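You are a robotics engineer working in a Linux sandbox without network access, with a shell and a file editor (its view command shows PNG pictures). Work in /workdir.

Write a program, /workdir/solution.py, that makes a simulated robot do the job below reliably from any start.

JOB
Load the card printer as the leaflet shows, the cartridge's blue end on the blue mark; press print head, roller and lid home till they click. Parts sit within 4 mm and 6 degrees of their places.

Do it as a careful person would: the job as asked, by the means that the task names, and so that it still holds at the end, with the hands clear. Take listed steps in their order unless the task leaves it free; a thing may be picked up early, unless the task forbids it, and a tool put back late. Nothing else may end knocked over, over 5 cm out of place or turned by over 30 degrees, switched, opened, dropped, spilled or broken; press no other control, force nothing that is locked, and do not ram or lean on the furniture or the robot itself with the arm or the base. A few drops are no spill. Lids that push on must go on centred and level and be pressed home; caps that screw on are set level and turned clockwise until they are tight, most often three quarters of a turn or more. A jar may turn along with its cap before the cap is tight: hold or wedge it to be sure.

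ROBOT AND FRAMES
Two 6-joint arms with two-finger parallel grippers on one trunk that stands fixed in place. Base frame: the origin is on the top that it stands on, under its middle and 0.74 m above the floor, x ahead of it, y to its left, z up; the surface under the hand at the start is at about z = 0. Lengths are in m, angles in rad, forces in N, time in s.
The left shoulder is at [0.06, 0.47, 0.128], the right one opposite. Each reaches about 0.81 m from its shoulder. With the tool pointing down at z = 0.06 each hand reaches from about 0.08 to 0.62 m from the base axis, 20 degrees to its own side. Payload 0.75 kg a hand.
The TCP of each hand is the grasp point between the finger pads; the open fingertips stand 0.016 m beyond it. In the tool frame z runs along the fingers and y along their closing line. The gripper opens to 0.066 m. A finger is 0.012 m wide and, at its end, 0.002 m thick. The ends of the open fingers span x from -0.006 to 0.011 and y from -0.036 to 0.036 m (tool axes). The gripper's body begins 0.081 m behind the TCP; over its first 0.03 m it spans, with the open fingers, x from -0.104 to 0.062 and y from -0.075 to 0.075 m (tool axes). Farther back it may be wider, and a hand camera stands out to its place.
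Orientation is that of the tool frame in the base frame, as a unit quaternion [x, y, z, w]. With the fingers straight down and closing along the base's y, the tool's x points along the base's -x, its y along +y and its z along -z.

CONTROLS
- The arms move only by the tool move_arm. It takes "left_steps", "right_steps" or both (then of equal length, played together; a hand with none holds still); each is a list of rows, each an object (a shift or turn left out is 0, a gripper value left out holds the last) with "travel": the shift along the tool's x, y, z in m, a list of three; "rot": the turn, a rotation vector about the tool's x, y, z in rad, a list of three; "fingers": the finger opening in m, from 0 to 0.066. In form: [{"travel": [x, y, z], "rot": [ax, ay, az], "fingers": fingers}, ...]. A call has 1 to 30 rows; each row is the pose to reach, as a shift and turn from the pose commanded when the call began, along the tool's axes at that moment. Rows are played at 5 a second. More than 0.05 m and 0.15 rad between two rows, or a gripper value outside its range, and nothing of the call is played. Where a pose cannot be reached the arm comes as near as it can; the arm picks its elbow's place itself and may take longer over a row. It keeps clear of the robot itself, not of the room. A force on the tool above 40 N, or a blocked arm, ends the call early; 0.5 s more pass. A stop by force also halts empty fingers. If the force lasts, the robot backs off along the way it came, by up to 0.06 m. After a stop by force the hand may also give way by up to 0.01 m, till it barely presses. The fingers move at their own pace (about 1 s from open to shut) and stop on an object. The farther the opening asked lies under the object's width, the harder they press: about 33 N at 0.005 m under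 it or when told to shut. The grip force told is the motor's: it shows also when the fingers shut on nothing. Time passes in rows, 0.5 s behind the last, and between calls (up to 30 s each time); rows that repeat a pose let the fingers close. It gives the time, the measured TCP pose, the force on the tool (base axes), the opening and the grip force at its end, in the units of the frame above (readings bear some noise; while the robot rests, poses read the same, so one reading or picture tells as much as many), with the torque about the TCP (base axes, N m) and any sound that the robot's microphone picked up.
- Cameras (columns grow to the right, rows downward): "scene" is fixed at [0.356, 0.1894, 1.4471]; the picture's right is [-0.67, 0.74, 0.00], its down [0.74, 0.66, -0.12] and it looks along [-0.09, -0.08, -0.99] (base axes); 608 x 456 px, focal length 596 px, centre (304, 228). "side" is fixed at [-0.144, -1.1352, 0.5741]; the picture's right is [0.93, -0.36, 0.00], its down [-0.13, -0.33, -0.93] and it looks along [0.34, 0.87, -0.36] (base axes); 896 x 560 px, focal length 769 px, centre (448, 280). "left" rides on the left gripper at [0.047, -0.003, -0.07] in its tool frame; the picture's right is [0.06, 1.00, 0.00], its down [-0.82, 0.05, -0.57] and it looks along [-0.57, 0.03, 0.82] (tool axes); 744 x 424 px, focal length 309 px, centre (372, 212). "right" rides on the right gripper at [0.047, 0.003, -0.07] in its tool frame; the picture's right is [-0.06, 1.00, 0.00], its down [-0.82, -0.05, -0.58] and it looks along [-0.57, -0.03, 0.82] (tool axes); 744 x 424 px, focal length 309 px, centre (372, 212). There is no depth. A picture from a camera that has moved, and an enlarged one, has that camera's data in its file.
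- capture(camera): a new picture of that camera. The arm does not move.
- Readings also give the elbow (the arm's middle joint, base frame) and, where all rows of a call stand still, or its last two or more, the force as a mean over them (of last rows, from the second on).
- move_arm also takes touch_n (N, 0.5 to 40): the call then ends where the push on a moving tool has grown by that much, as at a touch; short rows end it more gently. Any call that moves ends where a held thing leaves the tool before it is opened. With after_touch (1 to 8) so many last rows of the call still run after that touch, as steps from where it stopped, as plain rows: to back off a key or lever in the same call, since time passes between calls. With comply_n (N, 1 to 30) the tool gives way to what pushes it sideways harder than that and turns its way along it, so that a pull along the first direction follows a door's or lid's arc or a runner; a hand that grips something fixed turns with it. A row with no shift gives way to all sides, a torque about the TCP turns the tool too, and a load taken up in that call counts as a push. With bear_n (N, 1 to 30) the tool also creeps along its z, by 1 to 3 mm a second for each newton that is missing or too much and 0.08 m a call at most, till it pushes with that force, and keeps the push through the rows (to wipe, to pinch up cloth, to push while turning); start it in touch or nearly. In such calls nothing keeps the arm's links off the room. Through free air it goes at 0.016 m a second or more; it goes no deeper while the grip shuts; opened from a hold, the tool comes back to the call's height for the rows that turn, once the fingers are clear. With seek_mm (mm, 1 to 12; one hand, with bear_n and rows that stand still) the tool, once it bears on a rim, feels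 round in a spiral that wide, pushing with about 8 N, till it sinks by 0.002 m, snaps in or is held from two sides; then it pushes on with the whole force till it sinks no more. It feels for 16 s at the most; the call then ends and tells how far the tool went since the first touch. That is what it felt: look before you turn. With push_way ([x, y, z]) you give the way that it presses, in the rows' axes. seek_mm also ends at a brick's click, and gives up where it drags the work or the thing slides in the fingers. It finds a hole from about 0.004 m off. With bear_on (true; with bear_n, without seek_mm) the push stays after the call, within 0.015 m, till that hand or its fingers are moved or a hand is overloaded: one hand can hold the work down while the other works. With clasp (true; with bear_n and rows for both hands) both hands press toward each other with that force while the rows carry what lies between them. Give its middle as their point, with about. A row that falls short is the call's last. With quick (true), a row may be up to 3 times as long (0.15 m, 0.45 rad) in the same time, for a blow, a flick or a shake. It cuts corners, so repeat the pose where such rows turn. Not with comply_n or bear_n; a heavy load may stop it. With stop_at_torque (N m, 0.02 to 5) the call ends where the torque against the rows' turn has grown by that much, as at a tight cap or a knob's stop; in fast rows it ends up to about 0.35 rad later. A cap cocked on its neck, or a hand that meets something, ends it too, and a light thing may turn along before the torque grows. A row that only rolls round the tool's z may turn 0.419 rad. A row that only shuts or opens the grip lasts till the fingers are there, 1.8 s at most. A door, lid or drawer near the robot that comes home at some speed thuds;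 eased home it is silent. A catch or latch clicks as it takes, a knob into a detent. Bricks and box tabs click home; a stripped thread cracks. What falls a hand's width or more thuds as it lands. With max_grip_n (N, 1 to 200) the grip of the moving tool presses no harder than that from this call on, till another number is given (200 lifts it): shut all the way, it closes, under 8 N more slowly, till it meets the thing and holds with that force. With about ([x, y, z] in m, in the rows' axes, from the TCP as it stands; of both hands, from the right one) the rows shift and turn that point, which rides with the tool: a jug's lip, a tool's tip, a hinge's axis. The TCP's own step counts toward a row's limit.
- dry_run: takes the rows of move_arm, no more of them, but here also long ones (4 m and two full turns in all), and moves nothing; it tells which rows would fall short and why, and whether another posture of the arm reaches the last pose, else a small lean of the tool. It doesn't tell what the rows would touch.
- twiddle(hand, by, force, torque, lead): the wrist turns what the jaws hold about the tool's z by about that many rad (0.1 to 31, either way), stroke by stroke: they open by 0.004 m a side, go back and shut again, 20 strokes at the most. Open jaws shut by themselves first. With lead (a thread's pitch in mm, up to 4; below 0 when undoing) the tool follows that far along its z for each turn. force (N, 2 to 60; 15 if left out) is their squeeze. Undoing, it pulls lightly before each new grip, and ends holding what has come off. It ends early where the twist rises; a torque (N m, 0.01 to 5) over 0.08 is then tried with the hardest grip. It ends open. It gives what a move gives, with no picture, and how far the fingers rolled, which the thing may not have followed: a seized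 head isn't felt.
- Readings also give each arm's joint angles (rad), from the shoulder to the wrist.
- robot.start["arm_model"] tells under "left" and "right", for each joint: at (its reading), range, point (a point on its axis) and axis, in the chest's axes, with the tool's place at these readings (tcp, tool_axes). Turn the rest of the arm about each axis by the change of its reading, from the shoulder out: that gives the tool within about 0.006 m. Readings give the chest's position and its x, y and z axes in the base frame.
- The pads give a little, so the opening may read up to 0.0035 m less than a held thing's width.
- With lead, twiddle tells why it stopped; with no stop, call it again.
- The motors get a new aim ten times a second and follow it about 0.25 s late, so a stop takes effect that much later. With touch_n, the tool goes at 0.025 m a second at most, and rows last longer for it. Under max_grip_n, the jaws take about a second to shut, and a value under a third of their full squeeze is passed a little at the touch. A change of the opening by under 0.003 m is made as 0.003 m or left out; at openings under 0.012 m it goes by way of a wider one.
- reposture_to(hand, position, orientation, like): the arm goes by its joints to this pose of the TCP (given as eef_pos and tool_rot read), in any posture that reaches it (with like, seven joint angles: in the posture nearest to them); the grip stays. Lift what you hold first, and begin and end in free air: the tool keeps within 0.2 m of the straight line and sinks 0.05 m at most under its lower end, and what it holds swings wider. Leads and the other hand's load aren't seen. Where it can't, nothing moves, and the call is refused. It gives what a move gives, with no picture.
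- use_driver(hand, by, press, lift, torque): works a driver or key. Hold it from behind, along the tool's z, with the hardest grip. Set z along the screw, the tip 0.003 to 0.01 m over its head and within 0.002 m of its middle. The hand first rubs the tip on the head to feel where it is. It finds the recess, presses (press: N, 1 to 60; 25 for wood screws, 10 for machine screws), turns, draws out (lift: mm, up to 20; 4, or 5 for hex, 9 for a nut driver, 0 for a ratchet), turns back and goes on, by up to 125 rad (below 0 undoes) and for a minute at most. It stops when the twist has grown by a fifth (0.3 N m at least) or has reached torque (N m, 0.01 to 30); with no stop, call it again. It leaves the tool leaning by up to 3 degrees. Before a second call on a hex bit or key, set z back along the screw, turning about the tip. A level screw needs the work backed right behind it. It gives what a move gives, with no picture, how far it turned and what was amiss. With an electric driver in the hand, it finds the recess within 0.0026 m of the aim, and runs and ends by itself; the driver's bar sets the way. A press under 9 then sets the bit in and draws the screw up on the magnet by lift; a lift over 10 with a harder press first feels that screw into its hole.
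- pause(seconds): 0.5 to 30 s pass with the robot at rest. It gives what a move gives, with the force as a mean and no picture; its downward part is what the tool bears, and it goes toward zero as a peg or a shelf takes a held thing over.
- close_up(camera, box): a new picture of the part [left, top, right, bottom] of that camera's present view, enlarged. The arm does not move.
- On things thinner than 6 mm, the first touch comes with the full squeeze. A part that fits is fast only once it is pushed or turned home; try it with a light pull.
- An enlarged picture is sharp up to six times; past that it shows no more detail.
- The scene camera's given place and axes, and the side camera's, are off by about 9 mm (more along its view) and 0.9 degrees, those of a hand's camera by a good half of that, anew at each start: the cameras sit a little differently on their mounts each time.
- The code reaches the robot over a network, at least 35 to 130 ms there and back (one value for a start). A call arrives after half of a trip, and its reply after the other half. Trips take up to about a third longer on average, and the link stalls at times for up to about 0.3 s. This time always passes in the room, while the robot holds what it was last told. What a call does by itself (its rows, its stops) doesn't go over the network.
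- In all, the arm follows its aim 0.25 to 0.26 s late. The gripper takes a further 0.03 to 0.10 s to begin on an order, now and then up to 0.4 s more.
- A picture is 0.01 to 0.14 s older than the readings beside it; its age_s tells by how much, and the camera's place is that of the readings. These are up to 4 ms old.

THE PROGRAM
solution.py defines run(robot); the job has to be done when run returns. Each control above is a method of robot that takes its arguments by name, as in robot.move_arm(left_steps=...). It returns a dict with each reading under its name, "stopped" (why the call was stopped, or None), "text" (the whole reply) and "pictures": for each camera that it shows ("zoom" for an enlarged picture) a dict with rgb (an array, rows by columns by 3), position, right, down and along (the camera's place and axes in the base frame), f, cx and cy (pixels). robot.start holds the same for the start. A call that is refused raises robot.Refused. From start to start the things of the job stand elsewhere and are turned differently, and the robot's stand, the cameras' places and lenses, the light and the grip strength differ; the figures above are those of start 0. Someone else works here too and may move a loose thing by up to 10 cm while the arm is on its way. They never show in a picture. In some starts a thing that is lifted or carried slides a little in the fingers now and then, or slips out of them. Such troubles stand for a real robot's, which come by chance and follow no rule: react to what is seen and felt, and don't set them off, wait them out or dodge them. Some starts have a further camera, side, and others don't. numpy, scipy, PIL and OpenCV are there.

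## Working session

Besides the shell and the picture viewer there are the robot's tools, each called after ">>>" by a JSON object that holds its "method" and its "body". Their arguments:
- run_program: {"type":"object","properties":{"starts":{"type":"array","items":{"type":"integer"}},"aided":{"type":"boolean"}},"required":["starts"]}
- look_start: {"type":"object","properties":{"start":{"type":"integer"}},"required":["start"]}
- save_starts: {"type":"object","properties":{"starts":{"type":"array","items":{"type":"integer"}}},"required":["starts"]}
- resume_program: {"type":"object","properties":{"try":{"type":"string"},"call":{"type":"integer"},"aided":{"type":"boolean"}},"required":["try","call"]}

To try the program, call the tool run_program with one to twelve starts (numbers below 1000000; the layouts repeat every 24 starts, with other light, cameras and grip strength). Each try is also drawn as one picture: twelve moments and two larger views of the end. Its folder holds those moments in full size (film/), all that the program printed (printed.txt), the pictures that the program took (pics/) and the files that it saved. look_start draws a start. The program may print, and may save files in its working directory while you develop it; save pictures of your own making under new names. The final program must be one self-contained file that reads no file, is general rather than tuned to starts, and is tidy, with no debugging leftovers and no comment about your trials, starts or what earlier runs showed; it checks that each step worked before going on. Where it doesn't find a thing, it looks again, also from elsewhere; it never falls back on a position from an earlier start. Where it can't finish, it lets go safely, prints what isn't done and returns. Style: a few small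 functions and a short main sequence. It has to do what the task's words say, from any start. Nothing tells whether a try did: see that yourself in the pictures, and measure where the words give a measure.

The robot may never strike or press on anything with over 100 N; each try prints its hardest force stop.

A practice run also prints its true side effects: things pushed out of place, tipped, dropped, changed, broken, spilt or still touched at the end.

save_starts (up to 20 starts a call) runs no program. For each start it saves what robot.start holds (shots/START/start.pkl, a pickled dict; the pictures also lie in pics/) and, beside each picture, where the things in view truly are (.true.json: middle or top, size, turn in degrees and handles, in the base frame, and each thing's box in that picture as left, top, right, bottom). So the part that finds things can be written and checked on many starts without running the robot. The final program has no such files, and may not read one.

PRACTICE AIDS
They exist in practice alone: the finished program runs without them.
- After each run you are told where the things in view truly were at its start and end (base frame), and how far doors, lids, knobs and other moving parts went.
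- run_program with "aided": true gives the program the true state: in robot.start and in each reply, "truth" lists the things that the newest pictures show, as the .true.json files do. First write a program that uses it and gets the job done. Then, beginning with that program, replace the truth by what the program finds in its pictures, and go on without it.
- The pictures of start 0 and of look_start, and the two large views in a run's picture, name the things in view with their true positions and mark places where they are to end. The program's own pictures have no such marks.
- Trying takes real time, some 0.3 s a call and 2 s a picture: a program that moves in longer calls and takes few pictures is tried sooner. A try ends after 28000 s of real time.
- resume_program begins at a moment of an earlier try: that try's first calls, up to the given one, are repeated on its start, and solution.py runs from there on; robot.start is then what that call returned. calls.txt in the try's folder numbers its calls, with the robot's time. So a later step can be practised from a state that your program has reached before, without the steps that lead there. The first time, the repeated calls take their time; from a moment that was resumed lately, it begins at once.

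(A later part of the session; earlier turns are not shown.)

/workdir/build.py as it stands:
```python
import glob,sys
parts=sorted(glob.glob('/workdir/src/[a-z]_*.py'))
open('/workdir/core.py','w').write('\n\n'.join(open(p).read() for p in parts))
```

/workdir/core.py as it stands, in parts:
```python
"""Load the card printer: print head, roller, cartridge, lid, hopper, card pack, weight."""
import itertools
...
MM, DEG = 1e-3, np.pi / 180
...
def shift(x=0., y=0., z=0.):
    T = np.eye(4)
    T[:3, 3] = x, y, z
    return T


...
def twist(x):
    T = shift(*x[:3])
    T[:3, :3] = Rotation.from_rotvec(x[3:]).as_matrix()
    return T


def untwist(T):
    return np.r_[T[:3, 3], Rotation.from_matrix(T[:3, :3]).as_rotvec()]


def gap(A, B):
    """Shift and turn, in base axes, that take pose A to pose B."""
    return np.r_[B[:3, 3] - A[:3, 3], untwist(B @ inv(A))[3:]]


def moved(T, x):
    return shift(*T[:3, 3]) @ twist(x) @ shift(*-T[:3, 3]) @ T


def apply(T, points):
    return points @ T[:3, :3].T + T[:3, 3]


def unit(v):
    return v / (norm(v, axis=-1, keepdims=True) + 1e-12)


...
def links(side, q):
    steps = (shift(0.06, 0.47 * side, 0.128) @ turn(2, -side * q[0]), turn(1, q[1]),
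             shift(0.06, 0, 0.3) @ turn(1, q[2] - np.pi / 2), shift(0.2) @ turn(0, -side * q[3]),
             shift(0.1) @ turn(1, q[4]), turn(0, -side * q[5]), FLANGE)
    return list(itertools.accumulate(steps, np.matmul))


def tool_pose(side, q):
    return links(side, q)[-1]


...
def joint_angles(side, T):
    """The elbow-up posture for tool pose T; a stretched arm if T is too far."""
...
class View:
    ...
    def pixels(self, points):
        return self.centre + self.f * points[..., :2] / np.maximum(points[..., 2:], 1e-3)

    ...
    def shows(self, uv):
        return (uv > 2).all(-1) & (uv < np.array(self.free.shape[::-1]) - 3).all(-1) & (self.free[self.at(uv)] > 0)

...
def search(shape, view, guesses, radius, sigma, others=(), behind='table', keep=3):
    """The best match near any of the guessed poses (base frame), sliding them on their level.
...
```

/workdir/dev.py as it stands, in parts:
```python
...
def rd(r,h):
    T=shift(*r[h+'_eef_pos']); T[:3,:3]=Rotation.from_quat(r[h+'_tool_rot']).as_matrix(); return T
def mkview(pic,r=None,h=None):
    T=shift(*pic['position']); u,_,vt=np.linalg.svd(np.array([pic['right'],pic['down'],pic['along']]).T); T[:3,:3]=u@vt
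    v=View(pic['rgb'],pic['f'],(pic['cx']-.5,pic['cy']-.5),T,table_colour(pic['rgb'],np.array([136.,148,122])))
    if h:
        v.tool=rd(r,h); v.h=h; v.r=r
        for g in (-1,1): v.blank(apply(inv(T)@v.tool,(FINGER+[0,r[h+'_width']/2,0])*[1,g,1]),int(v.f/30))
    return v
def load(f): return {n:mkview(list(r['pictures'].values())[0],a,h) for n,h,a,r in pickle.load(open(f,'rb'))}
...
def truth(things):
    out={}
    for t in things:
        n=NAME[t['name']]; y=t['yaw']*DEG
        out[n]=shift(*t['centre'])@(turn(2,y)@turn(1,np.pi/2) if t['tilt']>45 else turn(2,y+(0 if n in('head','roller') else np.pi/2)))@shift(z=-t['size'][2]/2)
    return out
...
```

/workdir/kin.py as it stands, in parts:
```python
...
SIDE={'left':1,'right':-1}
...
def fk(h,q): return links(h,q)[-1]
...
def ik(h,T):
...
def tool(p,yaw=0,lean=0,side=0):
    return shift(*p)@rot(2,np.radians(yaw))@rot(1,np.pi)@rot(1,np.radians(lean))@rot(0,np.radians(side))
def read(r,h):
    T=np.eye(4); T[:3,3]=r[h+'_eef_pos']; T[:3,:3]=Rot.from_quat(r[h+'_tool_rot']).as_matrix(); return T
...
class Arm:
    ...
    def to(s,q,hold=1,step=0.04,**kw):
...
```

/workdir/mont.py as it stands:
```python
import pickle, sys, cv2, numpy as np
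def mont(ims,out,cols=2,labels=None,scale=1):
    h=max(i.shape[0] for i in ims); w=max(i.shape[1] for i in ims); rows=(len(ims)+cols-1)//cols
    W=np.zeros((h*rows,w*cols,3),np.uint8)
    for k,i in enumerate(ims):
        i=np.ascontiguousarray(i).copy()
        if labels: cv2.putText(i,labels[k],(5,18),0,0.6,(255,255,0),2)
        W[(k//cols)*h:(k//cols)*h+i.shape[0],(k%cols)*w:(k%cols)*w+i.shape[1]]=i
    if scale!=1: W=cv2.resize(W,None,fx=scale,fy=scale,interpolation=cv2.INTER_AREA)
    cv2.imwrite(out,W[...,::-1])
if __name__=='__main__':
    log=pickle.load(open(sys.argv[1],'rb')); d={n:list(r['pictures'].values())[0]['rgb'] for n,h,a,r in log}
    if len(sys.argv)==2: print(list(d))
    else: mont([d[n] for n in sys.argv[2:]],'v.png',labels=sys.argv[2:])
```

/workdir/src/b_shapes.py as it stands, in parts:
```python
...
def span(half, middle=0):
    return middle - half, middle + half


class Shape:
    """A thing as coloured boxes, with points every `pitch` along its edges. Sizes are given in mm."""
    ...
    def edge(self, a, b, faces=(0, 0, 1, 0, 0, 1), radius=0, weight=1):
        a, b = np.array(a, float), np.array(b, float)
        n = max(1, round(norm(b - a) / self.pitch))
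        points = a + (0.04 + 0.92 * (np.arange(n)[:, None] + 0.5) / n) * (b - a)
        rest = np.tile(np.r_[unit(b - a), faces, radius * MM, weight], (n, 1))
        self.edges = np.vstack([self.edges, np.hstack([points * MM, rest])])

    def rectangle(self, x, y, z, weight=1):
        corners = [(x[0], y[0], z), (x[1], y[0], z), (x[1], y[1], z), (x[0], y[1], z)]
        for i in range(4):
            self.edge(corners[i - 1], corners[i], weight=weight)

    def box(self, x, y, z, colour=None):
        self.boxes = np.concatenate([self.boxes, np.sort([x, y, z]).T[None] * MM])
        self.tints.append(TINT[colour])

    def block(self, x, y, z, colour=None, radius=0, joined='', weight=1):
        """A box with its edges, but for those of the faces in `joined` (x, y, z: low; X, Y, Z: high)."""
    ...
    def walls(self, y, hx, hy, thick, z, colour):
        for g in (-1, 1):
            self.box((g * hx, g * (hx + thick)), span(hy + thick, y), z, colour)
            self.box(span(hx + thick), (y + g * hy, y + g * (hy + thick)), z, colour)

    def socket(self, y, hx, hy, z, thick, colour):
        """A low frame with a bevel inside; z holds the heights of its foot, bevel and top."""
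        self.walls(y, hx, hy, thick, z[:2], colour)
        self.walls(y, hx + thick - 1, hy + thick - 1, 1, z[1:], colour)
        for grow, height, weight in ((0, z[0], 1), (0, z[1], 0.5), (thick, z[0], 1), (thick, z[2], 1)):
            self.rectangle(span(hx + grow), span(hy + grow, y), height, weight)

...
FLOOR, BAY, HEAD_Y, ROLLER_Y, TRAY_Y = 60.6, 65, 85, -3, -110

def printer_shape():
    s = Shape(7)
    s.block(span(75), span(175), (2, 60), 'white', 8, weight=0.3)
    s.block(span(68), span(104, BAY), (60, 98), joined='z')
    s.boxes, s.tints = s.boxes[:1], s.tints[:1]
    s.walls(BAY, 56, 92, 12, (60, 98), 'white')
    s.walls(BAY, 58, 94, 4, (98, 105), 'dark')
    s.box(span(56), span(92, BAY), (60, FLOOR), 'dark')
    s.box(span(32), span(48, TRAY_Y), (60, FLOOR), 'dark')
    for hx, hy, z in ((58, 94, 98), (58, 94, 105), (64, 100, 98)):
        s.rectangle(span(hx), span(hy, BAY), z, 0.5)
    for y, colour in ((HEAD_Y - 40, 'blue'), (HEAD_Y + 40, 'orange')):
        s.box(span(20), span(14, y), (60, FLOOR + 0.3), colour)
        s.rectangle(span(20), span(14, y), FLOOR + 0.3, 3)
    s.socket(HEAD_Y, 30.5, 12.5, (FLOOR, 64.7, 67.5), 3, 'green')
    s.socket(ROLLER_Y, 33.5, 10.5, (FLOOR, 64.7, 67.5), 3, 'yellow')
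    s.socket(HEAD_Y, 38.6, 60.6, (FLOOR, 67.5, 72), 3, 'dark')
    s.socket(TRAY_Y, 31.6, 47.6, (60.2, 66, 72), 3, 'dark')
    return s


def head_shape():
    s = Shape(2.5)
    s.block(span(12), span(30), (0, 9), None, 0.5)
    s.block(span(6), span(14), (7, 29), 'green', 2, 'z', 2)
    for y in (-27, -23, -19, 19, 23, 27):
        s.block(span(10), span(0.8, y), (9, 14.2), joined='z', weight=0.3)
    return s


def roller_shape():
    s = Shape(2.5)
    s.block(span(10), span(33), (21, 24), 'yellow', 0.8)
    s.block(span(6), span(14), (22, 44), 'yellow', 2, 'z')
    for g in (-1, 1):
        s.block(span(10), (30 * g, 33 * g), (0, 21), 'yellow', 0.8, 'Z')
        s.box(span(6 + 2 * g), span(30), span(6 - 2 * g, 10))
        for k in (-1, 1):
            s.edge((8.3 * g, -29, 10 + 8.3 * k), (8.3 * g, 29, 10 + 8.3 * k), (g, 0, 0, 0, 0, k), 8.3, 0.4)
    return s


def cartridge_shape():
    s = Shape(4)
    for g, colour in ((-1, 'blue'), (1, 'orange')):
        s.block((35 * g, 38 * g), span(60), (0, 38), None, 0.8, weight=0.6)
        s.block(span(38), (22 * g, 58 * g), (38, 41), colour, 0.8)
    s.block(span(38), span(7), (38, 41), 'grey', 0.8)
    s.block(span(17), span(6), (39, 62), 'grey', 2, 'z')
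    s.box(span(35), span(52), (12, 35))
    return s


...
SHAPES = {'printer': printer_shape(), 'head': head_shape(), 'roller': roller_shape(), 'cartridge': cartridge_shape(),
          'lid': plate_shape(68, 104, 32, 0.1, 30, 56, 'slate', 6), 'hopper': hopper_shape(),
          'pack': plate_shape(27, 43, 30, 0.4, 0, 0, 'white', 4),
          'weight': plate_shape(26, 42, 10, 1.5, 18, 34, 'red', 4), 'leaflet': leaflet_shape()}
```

View /workdir/v.png

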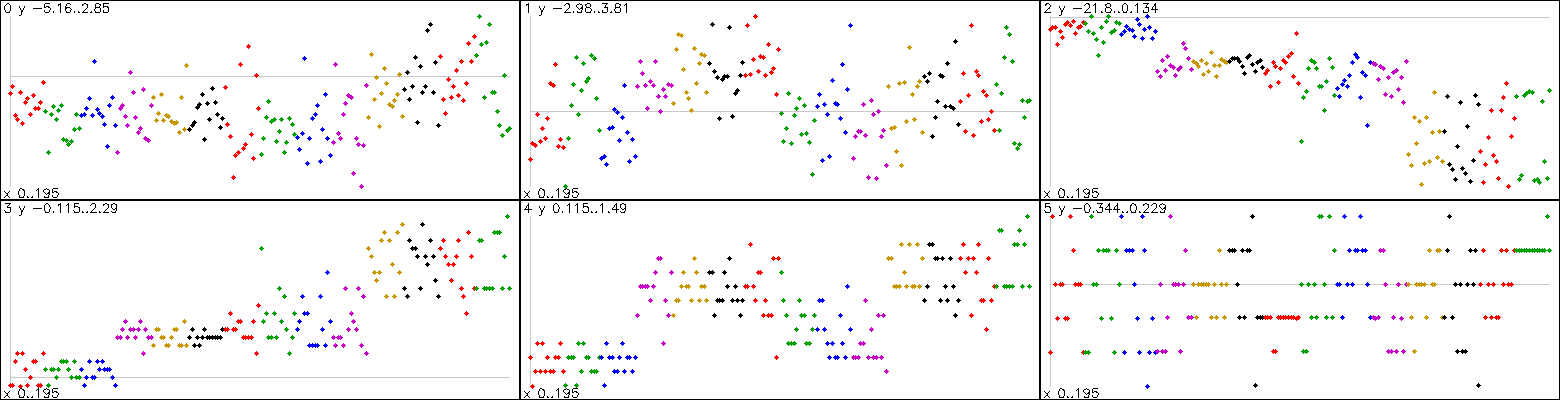

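```bash
cd /workdir
cat > solution.py <<'E'
import sys, os, pickle, time, numpy as np
sys.path.insert(0,'/workdir')
from kin import *
def sync(robot,a,T):
    robot.reposture_to(hand=a.h,position=list(T[:3,3]),orientation=list(Rot.from_matrix(T[:3,:3]).as_quat())); a.q=ik(a.h,T)
def run(robot):
    A={h:Arm(robot,h) for h in SIDE}; log=[]; rng=np.random.default_rng(1)
    c=np.array([t for t in robot.start['truth'] if t['name']=='card printer'][0]['centre'])
    park={h:tool([0.3,0.47*SIDE[h],0.25]) for h in SIDE}
    for h in SIDE: A[h].to(park[h]); sync(robot,A[h],park[h])
    for h in SIDE:
        a=A[h]; n=0
        while n<32:
            p=np.r_[rng.uniform(.13,c[0]+.02),c[1]+SIDE[h]*rng.uniform(-.08,.3),rng.uniform(.16,.27)]
            T=tool(p,rng.uniform(-180,180),rng.uniform(-35,35),rng.uniform(-25,25)); q=ik(h,T)
            if q is None or not ((q>[-1.5,-1.5,.75,-1.5,.5,-2.6])&(q<[2,1.1,2.6,1.5,2.1,2.6])).all(): continue
            C=T@np.array([.047,0,-.07,1]); d=T[:3,:3]@np.array([-.25,0,.97]); hit=C[:3]+d*(0.08-C[2])/d[2]
            if abs(hit[0]-c[0])>.06 or abs(hit[1]-c[1]-.02)>.13: continue
            ok=True
            for x in np.linspace(a.q,q,12):
                G=(fk(h,x)@np.array([[0,0,.016,1],[-.112,0,-.1,1],[0,.075,-.09,1],[0,-.075,-.09,1],[.07,0,-.08,1]]).T).T
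                ok&=G[:,2].min()>.13 and (G[:,0]-.5*G[:,2]).max()<c[0]+.05 and G[:,0].min()>.08
            if not ok: continue
            n+=1; q1=a.q; r=a.to(q,hold=2); log.append((h,q1,q,r,robot.capture(camera=h)))
        a.to(park[h])
    pickle.dump((robot.start,log),open('log.pkl','wb'))
E
```

```text
(no output)
```

>>> {"method": "run_program", "body": {"starts": [1,2,3], "aided": true}}

```text
start 1: the program ran to its end; ended at 267 s after 138 calls; force stops 0; side effects: none; picture: runs/011_start1/film.png
truly, at the start (base frame, m): ribbon cartridge middle [0.411, 0.225, 0.031], turned -83.0 degrees; card hopper middle [0.188, -0.2, 0.028], turned 140.0 degrees; blank card pack middle [0.167, 0.267, 0.015], turned 108.0 degrees; card weight middle [0.323, 0.387, 0.017], turned 88.0 degrees; print head middle [0.171, 0.147, 0.012], turned 83.0 degrees; cleaning roller middle [0.184, -0.05, 0.01], turned -40.0 degrees; printer lid middle [0.487, -0.388, 0.028], turned 79.0 degrees; card printer middle [0.355, -0.065, 0.053], turned -90.0 degrees; card printer leaflet middle [0.605, -0.036, 0.133], turned -87.0 degrees
truly, at the end (base frame, m): ribbon cartridge middle [0.411, 0.225, 0.031], turned -83.0 degrees; card hopper middle [0.188, -0.2, 0.028], turned 140.0 degrees; blank card pack middle [0.167, 0.267, 0.015], turned 108.0 degrees; card weight middle [0.323, 0.387, 0.017], turned 88.0 degrees; print head middle [0.171, 0.147, 0.012], turned 83.0 degrees; cleaning roller middle [0.184, -0.05, 0.01], turned -40.0 degrees; printer lid middle [0.487, -0.388, 0.028], turned 79.0 degrees

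start 2: the program ran to its end; ended at 251 s after 136 calls; force stops 0; side effects: none; picture: runs/011_start2/film.png
truly, at the start (base frame, m): ribbon cartridge middle [0.417, 0.221, 0.031], turned 7.0 degrees; card hopper middle [0.112, -0.141, 0.028], turned -85.0 degrees; blank card pack middle [0.358, 0.446, 0.015], turned -148.0 degrees; card weight middle [0.615, 0.306, 0.017], turned -121.0 degrees; print head middle [0.31, 0.283, 0.012], turned -173.0 degrees; cleaning roller middle [0.222, 0.247, 0.01], turned 93.0 degrees; printer lid middle [0.402, -0.4, 0.028], turned 98.0 degrees; card printer middle [0.355, -0.015, 0.053], turned -90.0 degrees; card printer leaflet middle [0.612, -0.014, 0.133], turned -92.0 degrees
truly, at the end (base frame, m): ribbon cartridge middle [0.417, 0.221, 0.031], turned 7.0 degrees; card hopper middle [0.112, -0.141, 0.028], turned -85.0 degrees; blank card pack middle [0.358, 0.446, 0.015], turned -148.0 degrees; card weight middle [0.615, 0.306, 0.017], turned -121.0 degrees; print head middle [0.31, 0.283, 0.012], turned -173.0 degrees; cleaning roller middle [0.222, 0.247, 0.01], turned 93.0 degrees; printer lid middle [0.402, -0.4, 0.028], turned 98.0 degrees

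start 3: the program ran to its end; ended at 267 s after 140 calls; force stops 0; side effects: none; picture: runs/011_start3/film.png
truly, at the start (base frame, m): ribbon cartridge middle [0.56, 0.34, 0.031], turned 77.0 degrees; card hopper middle [0.116, -0.07, 0.028], turned 145.0 degrees; blank card pack middle [0.386, 0.304, 0.015], turned -64.0 degrees; card weight middle [0.487, 0.113, 0.017], turned 101.0 degrees; print head middle [0.168, 0.317, 0.012], turned -140.0 degrees; cleaning roller middle [0.599, 0.456, 0.01], turned 99.0 degrees; printer lid middle [0.444, -0.347, 0.028], turned 96.0 degrees; card printer middle [0.355, 0.035, 0.053], turned -90.0 degrees; card printer leaflet middle [0.634, 0.04, 0.133], turned -90.0 degrees
truly, at the end (base frame, m): ribbon cartridge middle [0.56, 0.34, 0.031], turned 77.0 degrees; card hopper middle [0.116, -0.07, 0.028], turned 145.0 degrees; blank card pack middle [0.386, 0.304, 0.015], turned -64.0 degrees; card weight middle [0.487, 0.113, 0.017], turned 101.0 degrees; print head middle [0.168, 0.317, 0.012], turned -140.0 degrees; cleaning roller middle [0.599, 0.456, 0.01], turned 99.0 degrees; printer lid middle [0.444, -0.347, 0.028], turned 96.0 degrees
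```

```bash
cd /workdir; python3 - <<'E'
import re
s=open('src/b_shapes.py').read()
a=s.index('def printer_shape'); b=s.index('def head_shape')
s=s[:a]+'''def printer_shape():
    s = Shape(7)
    s.block(span(75), span(175), (2, 60), 'white', 8, weight=0.3)
    s.block(span(68), span(104, BAY), (60, 98.5), joined='z')
    s.boxes, s.tints = s.boxes[:1], s.tints[:1]
    s.walls(BAY, 58, 94, 10, (60, 98.5), 'white')
    s.walls(BAY, 58, 94, 4.1, (98.5, 105), 'dark')
    s.walls(BAY, 58, 94, 6.1, (98.5, 99), 'dark')
    s.box(span(58), span(94, BAY), (60, FLOOR), 'dark')
    s.box(span(32), span(48, TRAY_Y), (60, 60.3), 'dark')
    for grow, z in ((0, 98.5), (0, 105), (4.1, 105), (6.1, 98.5)):
        s.rectangle(span(58 + grow), span(94 + grow, BAY), z, 0.5)
    for y, colour in ((HEAD_Y - 40, 'blue'), (HEAD_Y + 40, 'orange')):
        s.box(span(20), span(14, y), (60, FLOOR + 0.3), colour)
        s.rectangle(span(20), span(14, y), FLOOR + 0.3, 3)
    s.socket(HEAD_Y, 30.5, 12.5, (FLOOR, 64.5, 67.8), 3.1, 'green')
    s.socket(ROLLER_Y, 33.5, 10.5, (FLOOR, 64.5, 67.8), 3.1, 'yellow')
    s.socket(HEAD_Y, 38.5, 60.5, (FLOOR, 67.7, 72), 3.1, 'dark')
    s.socket(TRAY_Y, 31.6, 47.6, (60.2, 66, 72), 3.1, 'dark')
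    return s


'''+s[b:]
a=s.index('def roller_shape'); b=s.index('def cartridge_shape')
s=s[:a]+'''def roller_shape():
    s = Shape(2.5)
    s.block(span(10), span(33), (18.7, 21.8), 'yellow', 0.6)
    s.block(span(6), span(14), (20, 43.8), 'yellow', 2, 'z')
    for g in (-1, 1):
        s.block(span(10), (30 * g, 33 * g), (0, 18.7), 'yellow', 0.6, 'Z')
        s.box(span(5.5 + 1.8 * g), span(30), span(5.5 - 1.8 * g, 9.4))
        for k in (-1, 1):
            s.edge((8 * g, -29, 9.4 + 8 * k), (8 * g, 29, 9.4 + 8 * k), (g, 0, 0, 0, 0, k), 8, 0.4)
    return s


'''+s[b:]
open('src/b_shapes.py','w').write(s)
E
cat > kc1.py <<'E'
from dev import *
out={}
for s in (1,2,3):
    st,L=pickle.load(open(f'runs/011_start{s}/log.pkl','rb')); TR=truth(st['truth']); R=[]
    for i,(h,q1,q,r,p) in enumerate(L):
        v=mkview(p['pictures'][h],r,h); t=time.time()
        sc,T,H=search(SHAPES['printer'],v,[moved(TR['printer'],[0,0,0,0,0,a*DEG]) for a in (-3,0,3)],.04,[.02]*3+[.06]*3)
        R.append((h,q1,q,rd(r,h),v.pose,inv(v.pose)@T,H,sc))
        if s==1: print(i,h,f'{sc:.2f}',gap(TR['printer'],T)*U,np.sqrt(np.diag(inv(H)))*U,f'{time.time()-t:.1f}s') if i%3==0 else 0
    out[s]=(TR,R)
pickle.dump(out,open('kc1.pkl','wb'))
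E
python3 kc1.py
```

```text
0 left 0.59 [ 8.62  1.77 -3.74  1.14 -1.44  1.05] [0.57 0.56 0.37 0.15 0.42 0.13] 0.3s
3 left 0.59 [ 3.98 -6.15  5.37 -0.36 -1.77  0.56] [0.67 0.39 0.36 0.15 0.5  0.14] 0.2s
6 left 0.51 [ -6.89 -13.31  10.64  -1.95  -0.82  -0.33] [0.34 0.15 0.28 0.16 0.21 0.09] 0.2s
9 left 0.56 [-1.61 -7.05  5.2  -0.88 -0.15  0.73] [0.38 0.15 0.22 0.16 0.26 0.08] 0.2s
12 left 0.55 [ 7.38 -6.45 11.09 -0.73 -1.75  0.83] [0.57 0.66 0.54 0.24 0.43 0.12] 0.3s
15 left 0.52 [ -8.76 -11.93   6.35  -1.84   0.1   -0.49] [0.41 0.14 0.2  0.11 0.18 0.13] 0.2s
18 left 0.59 [-6.04 -8.84  9.7  -0.88 -0.24  0.04] [0.53 0.31 0.29 0.2  0.21 0.19] 0.3s
21 left 0.57 [  4.94 -11.82  10.06  -2.04  -1.55   0.66] [0.77 0.64 0.74 0.57 0.55 0.2 ] 0.2s
24 left 0.57 [ 6.34 -6.37  6.87 -0.33 -1.95  0.57] [0.73 0.59 0.49 0.2  0.54 0.15] 0.3s
27 left 0.54 [ -3.51 -15.89  12.11  -2.28  -1.43  -0.23] [0.45 0.45 0.78 0.46 0.29 0.16] 0.2s
30 left 0.61 [ -0.25 -11.11   6.98  -1.03  -1.24   0.2 ] [0.45 0.32 0.31 0.25 0.32 0.12] 0.3s
33 right 0.56 [ 9.8  -6.09  2.49 -1.9  -3.49 -1.08] [0.82 0.27 0.47 0.19 0.72 0.1 ] 0.2s
36 right 0.42 [ 3.34 -5.79 -0.41 -2.52 -0.5   0.48] [0.47 0.44 0.69 0.39 0.34 0.12] 0.1s
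39 right 0.48 [12.34 -8.81 -2.32 -2.05 -1.76 -0.62] [0.56 0.33 0.51 0.2  0.51 0.11] 0.2s
42 right 0.54 [-1.29  3.23  5.52 -0.52 -2.6   0.07] [0.45 0.15 0.28 0.17 0.48 0.19] 0.2s
45 right 0.54 [ -1.2  -12.28  -4.29  -2.61  -1.27   0.06] [0.43 0.29 0.25 0.13 0.33 0.08] 0.2s
48 right 0.51 [ -2.96 -10.44  -4.4   -2.59  -0.95   0.22] [0.38 0.23 0.21 0.09 0.32 0.08] 0.2s
51 right 0.53 [  3.88 -11.4    0.84  -3.21  -1.59  -0.46] [0.61 0.45 0.75 0.37 0.45 0.15] 0.3s
54 right 0.52 [  8.06 -10.72   1.07  -2.3   -1.79  -0.89] [0.47 0.47 0.5  0.25 0.34 0.1 ] 0.2s
57 right 0.56 [ 6.7  -2.31  8.53 -0.21 -2.65 -0.33] [0.77 0.49 0.82 0.33 0.28 0.26] 0.2s
60 right 0.60 [  1.46 -18.11  -8.14  -2.6   -1.07  -0.56] [0.64 0.65 0.61 0.2  0.48 0.17] 0.3s
63 right 0.42 [ 8.85 -9.95 -6.27 -4.42 -1.23 -0.32] [0.75 0.34 0.6  0.25 0.55 0.13] 0.1s
```

```bash
cd /workdir; cat > kc2.py <<'E'
from dev import *
from scipy.optimize import least_squares
D=pickle.load(open('kc1.pkl','rb'))
MASS=((1,.79,(.02,0,.226)),(2,.32,(.106,0,0)),(3,.41,(.051,0,0)),(4,.115,(.047,0,.01)),(6,.9,(-.02,0,-.11)))
def sagt(side,q):
    F=links(side,q); ax=np.array([f[:3,k]*(1 if k==1 else -side) for f,k in zip(F,(2,1,1,0,1,0))]); t=np.zeros(6)
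    for i,m,c in MASS:
        p=apply(F[i],np.array(c))
        for j in range(min(i+1,6)): t[j]+=ax[j]@np.cross(p-F[j][:3,3],[0,0,-9.81*m])
    return t
if __name__=='__main__':
  for s,(TR,R) in D.items():
    for h in SIDE:
        side=SIDE[h]; S=[x for x in R if x[0]==h and x[7]>.47]
        Q=[joint_angles(side,x[3]) for x in S]; G=[sagt(side,q) for q in Q]; mount=[inv(x[3])@x[4] for x in S]
        Ls=[np.linalg.cholesky(inv(inv(x[6])+np.diag(np.r_[[.0005]*3,[.002]*3]**2))).T for x in S]
        Dr=[np.sign(x[2]-x[1]) for x in S]
        def pred(p,i): return tool_pose(side,Q[i]+p[:6]+p[12:18]*G[i]+p[18:24]*np.tanh(G[i]/.1)+p[30:36]*Dr[i])
        def cam(p,i): return twist(p[24:30])@pred(p,i)@mount[i]@twist(p[6:12])
        sig=np.r_[[.04]*6,[.005]*3,[.01]*3,[.01,.01,.01,.03,.03,.03],[.01]*6,[.005]*3,[.005]*3,[.01]*6]
        for name,use in (('off+mount',range(12)),('+flex',range(18)),('+lash',range(24)),('+base',range(30)),('+dir',range(36))):
            use=list(use)
            def full(x): p=np.zeros(36); p[use]=x; return p
            def res(x): p=full(x); return np.r_[np.concatenate([Ls[i]@untwist(inv(S[i][5])@inv(cam(p,i))@TR['printer']) for i in range(len(S))]),x/sig[use]]
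            o=least_squares(res,np.zeros(len(use)),loss='soft_l1',x_scale=sig[use]); p=full(o.x)
            E=np.array([gap(cam(p,i)@inv(mount[i]),TR['printer']@inv(S[i][5])@inv(mount[i]))*U for i in range(len(S))])
            print(s,h,len(S),f'{name:10s} cost {o.cost:.0f}','mad',np.median(abs(E),0)*1.48)
        print('   off',p[:6]*1e3,'mount',p[6:12]*U,'\n   flex',p[12:18]*1e3,'lash',p[18:24]*1e3,'\n   base',p[24:30]*U,'dir',p[30:]*1e3)
E
python3 kc2.py
```

```text
1 left 31 off+mount  cost 73 mad [1.02 1.03 0.85 0.2  0.42 0.12]
1 left 31 +flex      cost 63 mad [0.9  1.19 0.87 0.3  0.3  0.14]
1 left 31 +lash      cost 62 mad [0.93 1.17 0.9  0.28 0.29 0.14]
1 left 31 +base      cost 29 mad [0.58 0.44 0.55 0.1  0.31 0.07]
1 left 31 +dir       cost 29 mad [0.51 0.49 0.55 0.11 0.32 0.07]
   off [ -8.53  -5.04   9.47  17.73  29.71 -15.5 ] mount [ 0.37 -3.58  4.21 -0.75 -0.01  0.06] 
   flex [ 0.    0.19 -0.5  -0.88 -2.24 -2.45] lash [ 0.   -0.31  0.58 -0.2   0.13 -1.47] 
   base [ 7.04  0.54 -0.06 -0.07 -0.34 -0.11] dir [-0.06 -0.14 -0.05  0.23 -0.06  0.39]
1 right 26 off+mount  cost 42 mad [1.06 0.61 0.72 0.15 0.28 0.12]
1 right 26 +flex      cost 37 mad [1.28 0.59 0.78 0.15 0.33 0.12]
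1 right 26 +lash      cost 37 mad [1.29 0.58 0.79 0.15 0.33 0.12]
1 right 26 +base      cost 28 mad [0.74 0.37 0.76 0.12 0.27 0.12]
1 right 26 +dir       cost 27 mad [0.68 0.31 0.72 0.1  0.29 0.09]
   off [-19.82   2.75   0.44  58.01   3.17 -30.26] mount [-0.6   2.51  7.79  0.32  0.09 -0.04] 
   flex [-0.   -0.37 -0.65 -1.86 -4.27  1.22] lash [-0.    0.17  0.03 -0.48  0.38 -0.18] 
   base [-0.33 -2.41 -0.97  0.02 -0.29 -0.03] dir [ 0.08 -0.07 -0.03 -0.32 -0.24 -0.3 ]
2 left 28 off+mount  cost 34 mad [0.57 0.71 1.02 0.21 0.35 0.1 ]
2 left 28 +flex      cost 29 mad [0.47 0.68 0.83 0.23 0.31 0.1 ]
2 left 28 +lash      cost 29 mad [0.47 0.71 0.83 0.23 0.32 0.09]
2 left 28 +base      cost 27 mad [0.55 0.5  0.94 0.23 0.31 0.09]
2 left 28 +dir       cost 26 mad [0.54 0.54 0.87 0.21 0.32 0.09]
   off [  4.86   0.36  -7.97 -18.26   4.31  23.77] mount [ 7.59  2.08  0.56 -0.25  0.42  0.08] 
   flex [-0.   -0.27  2.06  2.83 -4.13  0.99] lash [-0.    0.02 -0.49 -0.25  0.32  0.68] 
   base [ 0.05 -0.68  0.88  0.03  0.08 -0.01] dir [ 0.07  0.12  0.17  0.39 -0.02 -0.19]
2 right 30 off+mount  cost 77 mad [1.07 0.98 1.06 0.18 0.29 0.12]
2 right 30 +flex      cost 62 mad [1.1  0.98 1.06 0.2  0.24 0.12]
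2 right 30 +lash      cost 61 mad [1.1  1.01 1.   0.21 0.24 0.11]
2 right 30 +base      cost 44 mad [0.62 0.65 0.86 0.14 0.28 0.08]
2 right 30 +dir       cost 43 mad [0.58 0.61 0.86 0.14 0.28 0.09]
   off [ -5.3   -1.13  -3.05  21.7  -15.35   8.31] mount [ 3.57  1.37 -1.08 -0.52 -0.62 -0.38] 
   flex [-0.   -0.24  0.18  0.4   0.58  0.71] lash [ 0.   -0.07 -0.19 -0.11 -0.14  0.5 ] 
   base [-3.95 -1.33  1.58  0.13  0.14 -0.1 ] dir [ 0.18  0.09  0.11 -0.11  0.08 -0.15]
3 left 27 off+mount  cost 104 mad [1.87 1.28 1.04 0.37 0.64 0.17]
3 left 27 +flex      cost 99 mad [1.75 1.23 0.98 0.43 0.74 0.16]
3 left 27 +lash      cost 99 mad [1.77 1.23 0.99 0.43 0.73 0.15]
3 left 27 +base      cost 71 mad [1.38 0.78 1.07 0.25 0.56 0.17]
3 left 27 +dir       cost 71 mad [1.46 0.83 1.04 0.21 0.6  0.16]
   off [ 26.48  -3.22  -4.18 -85.47 -22.03  10.95] mount [ 0.57  0.59  4.44 -0.09  0.11  0.03] 
   flex [ 0.    0.44  1.45 -0.33 -3.43  0.6 ] lash [ 0.   -0.2  -0.26  0.89 -0.06  0.51] 
   base [-3.64 -4.52 -1.72  0.22 -0.02  0.05] dir [ 0.07 -0.14 -0.    0.68 -0.03  0.39]
3 right 29 off+mount  cost 116 mad [1.75 1.64 1.34 0.21 0.5  0.21]
3 right 29 +flex      cost 93 mad [1.77 1.48 1.13 0.31 0.4  0.24]
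3 right 29 +lash      cost 91 mad [1.61 1.55 1.12 0.29 0.43 0.23]
3 right 29 +base      cost 38 mad [0.64 0.57 0.89 0.14 0.25 0.1 ]
3 right 29 +dir       cost 37 mad [0.61 0.47 0.94 0.14 0.25 0.1 ]
   off [-11.34   5.93  -9.02  30.7  -32.27 -61.36] mount [ 2.54 -7.69  0.89 -0.01  0.3   0.01] 
   flex [-0.   -0.49 -0.19 -1.53 -0.87  1.13] lash [-0.    0.37 -0.55  0.37  0.    0.35] 
   base [-9.52 -0.41  0.65  0.1  -0.03 -0.15] dir [ 0.26  0.21  0.15 -0.08  0.12  0.09]
```

```bash
cd /workdir
python3 - <<'E'
from dev import *
print([ (n,round(a[h+'_width'],4)) for n,h,a,r in pickle.load(open('grip1.pkl','rb')) if n[0]=='w'])
V=load('grip1.pkl'); ks=[k for k in V if k[0]=='w']
g=lambda im:(255*(im/255.)**.55).astype(np.uint8)
os.system('rm -f v.png'); z=[k for k in ks if 'z' in k]
mont([g(V[k].rgb) for k in ('w0.066',z[-1],'w0.0',z[0])],'v.png')
E
```

```text
[('w0.0', 0.0), ('wz0.0', 0.0), ('w0.012', 0.012), ('wz0.012', 0.012), ('w0.028', 0.028), ('wz0.028', 0.028), ('w0.054', 0.054), ('wz0.054', 0.054), ('w0.066', 0.0661), ('wz0.066', 0.0661)]
```

View /workdir/v.png

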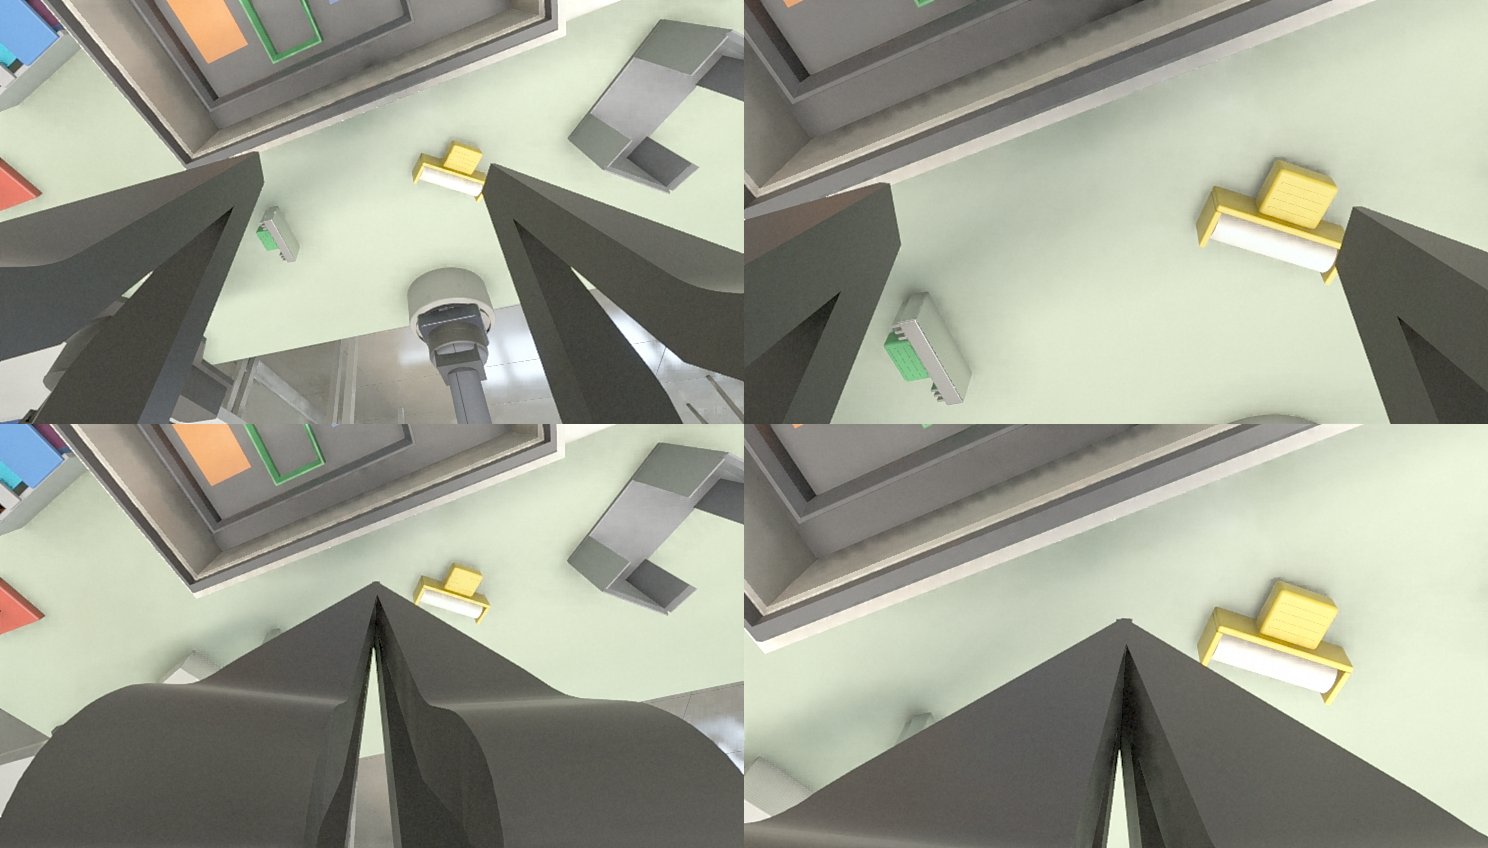

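```bash
cd /workdir; cat > kc3.py <<'E'
from dev import *
from kc2 import sagt
from scipy.optimize import least_squares
D=pickle.load(open('kc1.pkl','rb')); items=[]
def fingers(p,w):
    s=Shape(2)
    for g in (-1,1):
        Y=lambda y:g*(y+w*500)
        s.edge((p['xa'],Y(p['ya']),p['zt']),(p['xb'],Y(p['ya']),p['zt']),weight=3)
        s.edge((p['xb'],Y(p['ya']),p['zt']),(p['xi'],Y(p['yi']),-30))
        s.edge((p['xa'],Y(p['yt']),p['zt']),(p['xo'],Y(p['yo']),-25))
    return s
for s,(TR,R) in D.items():
    st,L=pickle.load(open(f'runs/011_start{s}/log.pkl','rb'))
    for h in SIDE:
        side=SIDE[h]; S=[x for x in R if x[0]==h and x[7]>.47]
        Q=[joint_angles(side,x[3]) for x in S]; G=[sagt(side,q) for q in Q]; mount=[inv(x[3])@x[4] for x in S]
        Ls=[np.linalg.cholesky(inv(inv(x[6])+np.diag(np.r_[[.0005]*3,[.002]*3]**2))).T for x in S]
        def cam(p,i): return twist(p[12:18])@tool_pose(side,Q[i]+p[:6]+np.array([0,0,0,0,p[18],0])*G[i])@mount[i]@twist(p[6:12])
        sig=np.r_[[.04]*6,[.005]*3,[.01]*3,[.005]*3,[.005]*3,.01]
        o=least_squares(lambda p:np.r_[np.concatenate([Ls[i]@untwist(inv(S[i][5])@inv(cam(p,i))@TR['printer']) for i in range(len(S))]),p/sig],np.zeros(19),loss='soft_l1',x_scale=sig)
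        C=inv(o.jac.T@o.jac)[6:12,6:12]; m0=mount[0].copy(); m0[:3,3]=np.mean([m[:3,3] for m in mount],0); m0[:3,:3]=Rotation.from_matrix([m[:3,:3] for m in mount]).mean().as_matrix()
        print(s,h,untwist(m0)*U,o.x[6:12]*U,np.sqrt(np.diag(C))*U,'flex',o.x[18]*1e3)
        vs=[mkview(p['pictures'][h]) for hh,q1,q,r,p in L if hh==h][:12:2]
        items.append((s,h,m0@twist(o.x[6:12]),C,[(v,.066) for v in vs]))
        if (s,h)==(1,'left'): items[-1][4].extend((mkview(list(r['pictures'].values())[0]),a[h+'_width']) for n,hh,a,r in pickle.load(open('grip1.pkl','rb')) if n[0]=='w' and a[h+'_width']>.02)
par=dict(xa=6,xb=-6,ya=0,yt=1.5,zt=16,xi=-22,yi=2,xo=22,yo=14); names=list(par); p0=np.array(list(par.values()),float); p=p0.copy(); ms=np.zeros((len(items),6)); n_=len(names)
def proj(p,m,it,v,w):
    e=fingers(dict(zip(names,p0)),w).edges; P=[]
    d=dict(zip(names,p))
    for g in (-1,1):
        Y=lambda y:g*(y+w*500)
        for a,b,n in (((d['xa'],Y(d['ya']),d['zt']),(d['xb'],Y(d['ya']),d['zt']),8),((d['xb'],Y(d['ya']),d['zt']),(d['xi'],Y(d['yi']),-30),12),((d['xa'],Y(d['yt']),d['zt']),(d['xo'],Y(d['yo']),-25),12)):
            t=np.linspace(.1,.9,n)[:,None]; X=(np.array(a)*(1-t)+np.array(b)*t)*MM; uv=v.pixels(apply(inv(it[2]@twist(m)),X)); dd=unit(uv[-1]-uv[0]); P.append(np.c_[uv,np.tile([-dd[1],dd[0]],(n,1))])
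    return np.vstack(P)
for reach in (16,12,8,4,3):
    obs=[]
    for i,it in enumerate(items):
        for v,w in it[4]:
            X=proj(p,ms[i],it,v,w); k=v.f/309; st=np.arange(-int(reach*k),int(reach*k)+1); line=(X[:,None,:2]+st[:,None]*X[:,None,2:]).astype(np.float32)
            t=cv2.remap(v.tone,line,None,cv2.INTER_LINEAR).mean(2); g=abs(t[:,2:]-t[:,:-2]); j=g[:,1:-1].argmax(1)+1; r_=np.arange(len(j)); a,b,c=g[r_,j-1],g[r_,j],g[r_,j+1]
            o=st[1:-1][j]+(.5*(c-a)/np.maximum(2*b-a-c,1e-6)).clip(-1,1); obs.append((i,v,w,X[:,:2]+o[:,None]*X[:,2:],(b>.08)*v.shows(X[:,:2])))
    def res(x):
        m=x[n_:].reshape(-1,6); R=[]
        for i,v,w,uv,wt in obs: X=proj(x[:n_],m[i],items[i],v,w); R.append(wt*((X[:,:2]-uv)*X[:,2:]).sum(1))
        res.R=np.concatenate(R)
        return np.r_[res.R,(x[:n_]-p0)/np.array([2,2,.3,1,.7,5,3,5,5]),np.concatenate([np.linalg.cholesky(inv(it[3])).T@mm for it,mm in zip(items,m)])]
    o=least_squares(res,np.r_[p,ms.ravel()],loss='soft_l1',x_scale=np.r_[np.ones(n_),np.full(ms.size,1e-3)],max_nfev=8); p=o.x[:n_]; ms=o.x[n_:].reshape(-1,6); res(o.x)
    print(dict(zip(names,p.round(2).tolist())),np.median(abs(res.R[res.R!=0])))
print(ms*U)
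E
python3 kc3.py
```

```text
1 left [ 47.05  -3.88 -70.36 -28.05 -26.45  83.65] [ 0.32 -3.79  4.7  -0.74 -0.    0.07] [0.52 0.37 0.48 0.06 0.33 0.46] flex -0.7810799813021582
1 right [ 46.93   3.   -70.17 -26.88 -28.54  90.26] [-0.59  2.43  8.11  0.32  0.09 -0.04] [0.48 0.44 0.5  0.07 0.33 0.47] flex -1.9576409700554298
2 left [ 47.05  -3.81 -70.36 -28.12 -26.43  83.63] [ 7.69  2.38 -0.05 -0.25  0.4   0.08] [0.56 0.41 0.57 0.06 0.36 0.5 ] flex -3.141471637565232
2 right [ 46.97   2.95 -70.16 -26.83 -28.51  90.18] [ 3.6   1.59 -1.36 -0.51 -0.62 -0.38] [0.68 0.39 0.5  0.06 0.45 0.63] flex -0.18883335149250022
3 left [ 47.07  -3.83 -70.26 -28.08 -26.46  83.59] [ 0.54  0.46  4.49 -0.09  0.13  0.05] [0.52 0.47 0.56 0.08 0.33 0.46] flex -1.8908080481845102
3 right [ 46.95   2.96 -70.17 -26.9  -28.52  90.18] [ 2.54 -7.37  0.57  0.    0.29  0.01] [0.61 0.44 0.61 0.07 0.35 0.49] flex -2.223921204285795
{'xa': 7.34, 'xb': -1.52, 'ya': 0.14, 'yt': 2.92, 'zt': 16.05, 'xi': -19.65, 'yi': 5.0, 'xo': 17.89, 'yo': 16.7} 0.8390443188000691
{'xa': 8.33, 'xb': -1.4, 'ya': -0.03, 'yt': 2.37, 'zt': 15.78, 'xi': -17.77, 'yi': 4.5, 'xo': 16.63, 'yo': 19.85} 0.1713677131228204
{'xa': 8.49, 'xb': -1.4, 'ya': 0.0, 'yt': 1.94, 'zt': 15.7, 'xi': -17.57, 'yi': 4.44, 'xo': 16.68, 'yo': 19.64} 0.1373569615739573
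{'xa': 8.51, 'xb': -1.37, 'ya': 0.0, 'yt': 1.92, 'zt': 15.69, 'xi': -17.43, 'yi': 4.37, 'xo': 16.69, 'yo': 19.64} 0.11975433646362425
{'xa': 8.51, 'xb': -1.36, 'ya': -0.0, 'yt': 1.93, 'zt': 15.66, 'xi': -17.44, 'yi': 4.37, 'xo': 16.69, 'yo': 19.66} 0.11634830034246987
[[ 0.11  0.31 -0.3   0.03 -0.1   0.2 ]
 [-0.08  0.14  0.3   0.05  0.1  -0.21]
 [ 0.03 -0.56  0.52 -0.07 -0.17  0.36]
 [ 0.22  0.55 -0.54  0.02 -0.21  0.3 ]
 [-0.2  -0.58 -0.1  -0.13  0.08 -0.04]
 [ 0.3  -0.18  0.33  0.01 -0.23  0.34]]
```

```bash
cd /workdir
cat > kc4.py <<'E'
from dev import *
from kc2 import sagt
D=pickle.load(open('kc1.pkl','rb'))
for j in range(6):
  for s,(TR,R) in D.items():
    for h in SIDE:
        S=[x for x in R if x[0]==h]; side=SIDE[h]
        e=np.array([x[2]-joint_angles(side,x[3]) for x in S])[:,j]; g=np.array([sagt(side,x[2]) for x in S])[:,j]; d=np.array([np.sign(x[2]-x[1]) for x in S])[:,j]
        A=np.c_[-g,d,np.ones(len(g))]; c=np.linalg.solve(A.T@A+np.diag([1e-3,0,.5]),A.T@e)
        print(j,s,h,'1/k %.1f mrad/Nm  b %.1f  off %.1f'%tuple(c*1e3),'res %.1f'%(np.std(e-A@c)*1e3),'g',np.percentile(g,[0,100]),'mean e %.1f'%(e.mean()*1e3))
st,L=pickle.load(open('runs/011_start1/log.pkl','rb')); print(L[0][4].keys(), {k:v for k,v in L[0][4]['pictures']['left'].items() if k!='rgb'})
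E
python3 kc4.py
```

```text
0 1 left 1/k 0.0 mrad/Nm  b 4.3  off -0.6 res 2.4 g [0. 0.] mean e -0.1
0 1 right 1/k 0.0 mrad/Nm  b 5.3  off 0.8 res 2.5 g [0. 0.] mean e 0.9
0 2 left 1/k 0.0 mrad/Nm  b 3.0  off -0.4 res 2.9 g [0. 0.] mean e -0.3
0 2 right 1/k 0.0 mrad/Nm  b 3.6  off -0.0 res 2.2 g [0. 0.] mean e -0.2
0 3 left 1/k 0.0 mrad/Nm  b 4.5  off -0.0 res 2.1 g [0. 0.] mean e 0.5
0 3 right 1/k 0.0 mrad/Nm  b 5.1  off -0.2 res 2.2 g [0. 0.] mean e 1.1
1 1 left 1/k 1.8 mrad/Nm  b 10.2  off -4.7 res 3.6 g [5.55 9.58] mean e -16.8
1 1 right 1/k 2.5 mrad/Nm  b 10.7  off 1.0 res 3.8 g [3.77 8.88] mean e -16.3
1 2 left 1/k 2.3 mrad/Nm  b 11.3  off -0.7 res 4.2 g [4.59 9.91] mean e -17.2
1 2 right 1/k 2.1 mrad/Nm  b 10.1  off -1.6 res 3.5 g [4.06 9.64] mean e -17.6
1 3 left 1/k 2.0 mrad/Nm  b 11.8  off -2.0 res 4.1 g [3.6  9.33] mean e -16.2
1 3 right 1/k 1.9 mrad/Nm  b 10.9  off -2.8 res 3.5 g [4.83 9.53] mean e -19.4
2 1 left 1/k 1.9 mrad/Nm  b 5.9  off -2.1 res 6.4 g [4.27 4.92] mean e -11.8
2 1 right 1/k 3.2 mrad/Nm  b 8.0  off 3.8 res 6.1 g [3.95 4.9 ] mean e -10.5
2 2 left 1/k 2.4 mrad/Nm  b 6.0  off 0.0 res 6.5 g [4.04 4.9 ] mean e -11.4
2 2 right 1/k 2.7 mrad/Nm  b 6.1  off 2.8 res 5.7 g [4.14 4.92] mean e -8.7
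2 3 left 1/k 2.9 mrad/Nm  b 8.8  off 0.7 res 4.7 g [3.91 4.9 ] mean e -11.5
2 3 right 1/k 1.8 mrad/Nm  b 7.2  off -2.8 res 5.9 g [4.23 4.94] mean e -10.6
3 1 left 1/k 8.7 mrad/Nm  b 2.1  off 0.1 res 2.5 g [-0.57  0.51] mean e 0.0
3 1 right 1/k 10.0 mrad/Nm  b 2.2  off 0.8 res 2.9 g [-0.58  0.43] mean e 1.3
3 2 left 1/k 8.9 mrad/Nm  b 2.3  off 0.3 res 2.9 g [-0.58  0.55] mean e -0.0
3 2 right 1/k 11.2 mrad/Nm  b 1.3  off 0.4 res 2.1 g [-0.56  0.45] mean e 0.6
3 3 left 1/k 10.2 mrad/Nm  b 2.0  off -0.9 res 2.7 g [-0.58  0.63] mean e -1.7
3 3 right 1/k 8.3 mrad/Nm  b 1.2  off -0.1 res 2.7 g [-0.48  0.39] mean e -0.1
4 1 left 1/k 14.5 mrad/Nm  b 1.0  off 3.8 res 3.7 g [-0.05  0.6 ] mean e -0.2
4 1 right 1/k 0.5 mrad/Nm  b 1.0  off -0.6 res 4.5 g [-0.37  0.58] mean e -0.7
4 2 left 1/k 1.1 mrad/Nm  b 2.7  off 0.8 res 4.3 g [-0.25  0.61] mean e 0.5
4 2 right 1/k 9.3 mrad/Nm  b -0.0  off 0.5 res 4.5 g [-0.15  0.61] mean e -1.8
4 3 left 1/k 3.4 mrad/Nm  b 2.1  off 1.7 res 4.1 g [-0.37  0.61] mean e 1.1
4 3 right 1/k 2.6 mrad/Nm  b 2.5  off -0.8 res 4.4 g [-0.1   0.62] mean e -1.6
5 1 left 1/k -18.3 mrad/Nm  b 4.4  off 0.5 res 3.8 g [-0.07  0.07] mean e 0.1
5 1 right 1/k 6.0 mrad/Nm  b 6.1  off 0.8 res 3.2 g [-0.07  0.06] mean e 1.3
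5 2 left 1/k 31.6 mrad/Nm  b 5.0  off -0.0 res 3.3 g [-0.07  0.07] mean e 0.4
5 2 right 1/k 10.3 mrad/Nm  b 5.7  off -1.2 res 3.6 g [-0.07  0.07] mean e -0.1
5 3 left 1/k 3.5 mrad/Nm  b 5.4  off -1.0 res 3.1 g [-0.07  0.07] mean e -1.0
5 3 right 1/k 17.2 mrad/Nm  b 5.4  off -0.3 res 3.2 g [-0.07  0.06] mean e 0.2
dict_keys(['stopped', 'text', 'taken', 'truth', 'pictures']) {'position': array([0.38, 0.21, 0.25]), 'right': array([ 0.91,  0.06, -0.41]), 'down': array([ 0.38, -0.5 ,  0.78]), 'along': array([-0.16, -0.86, -0.48]), 'f': 309.2, 'cx': 372.0, 'cy': 212.0, 'age_s': 0.035}
```

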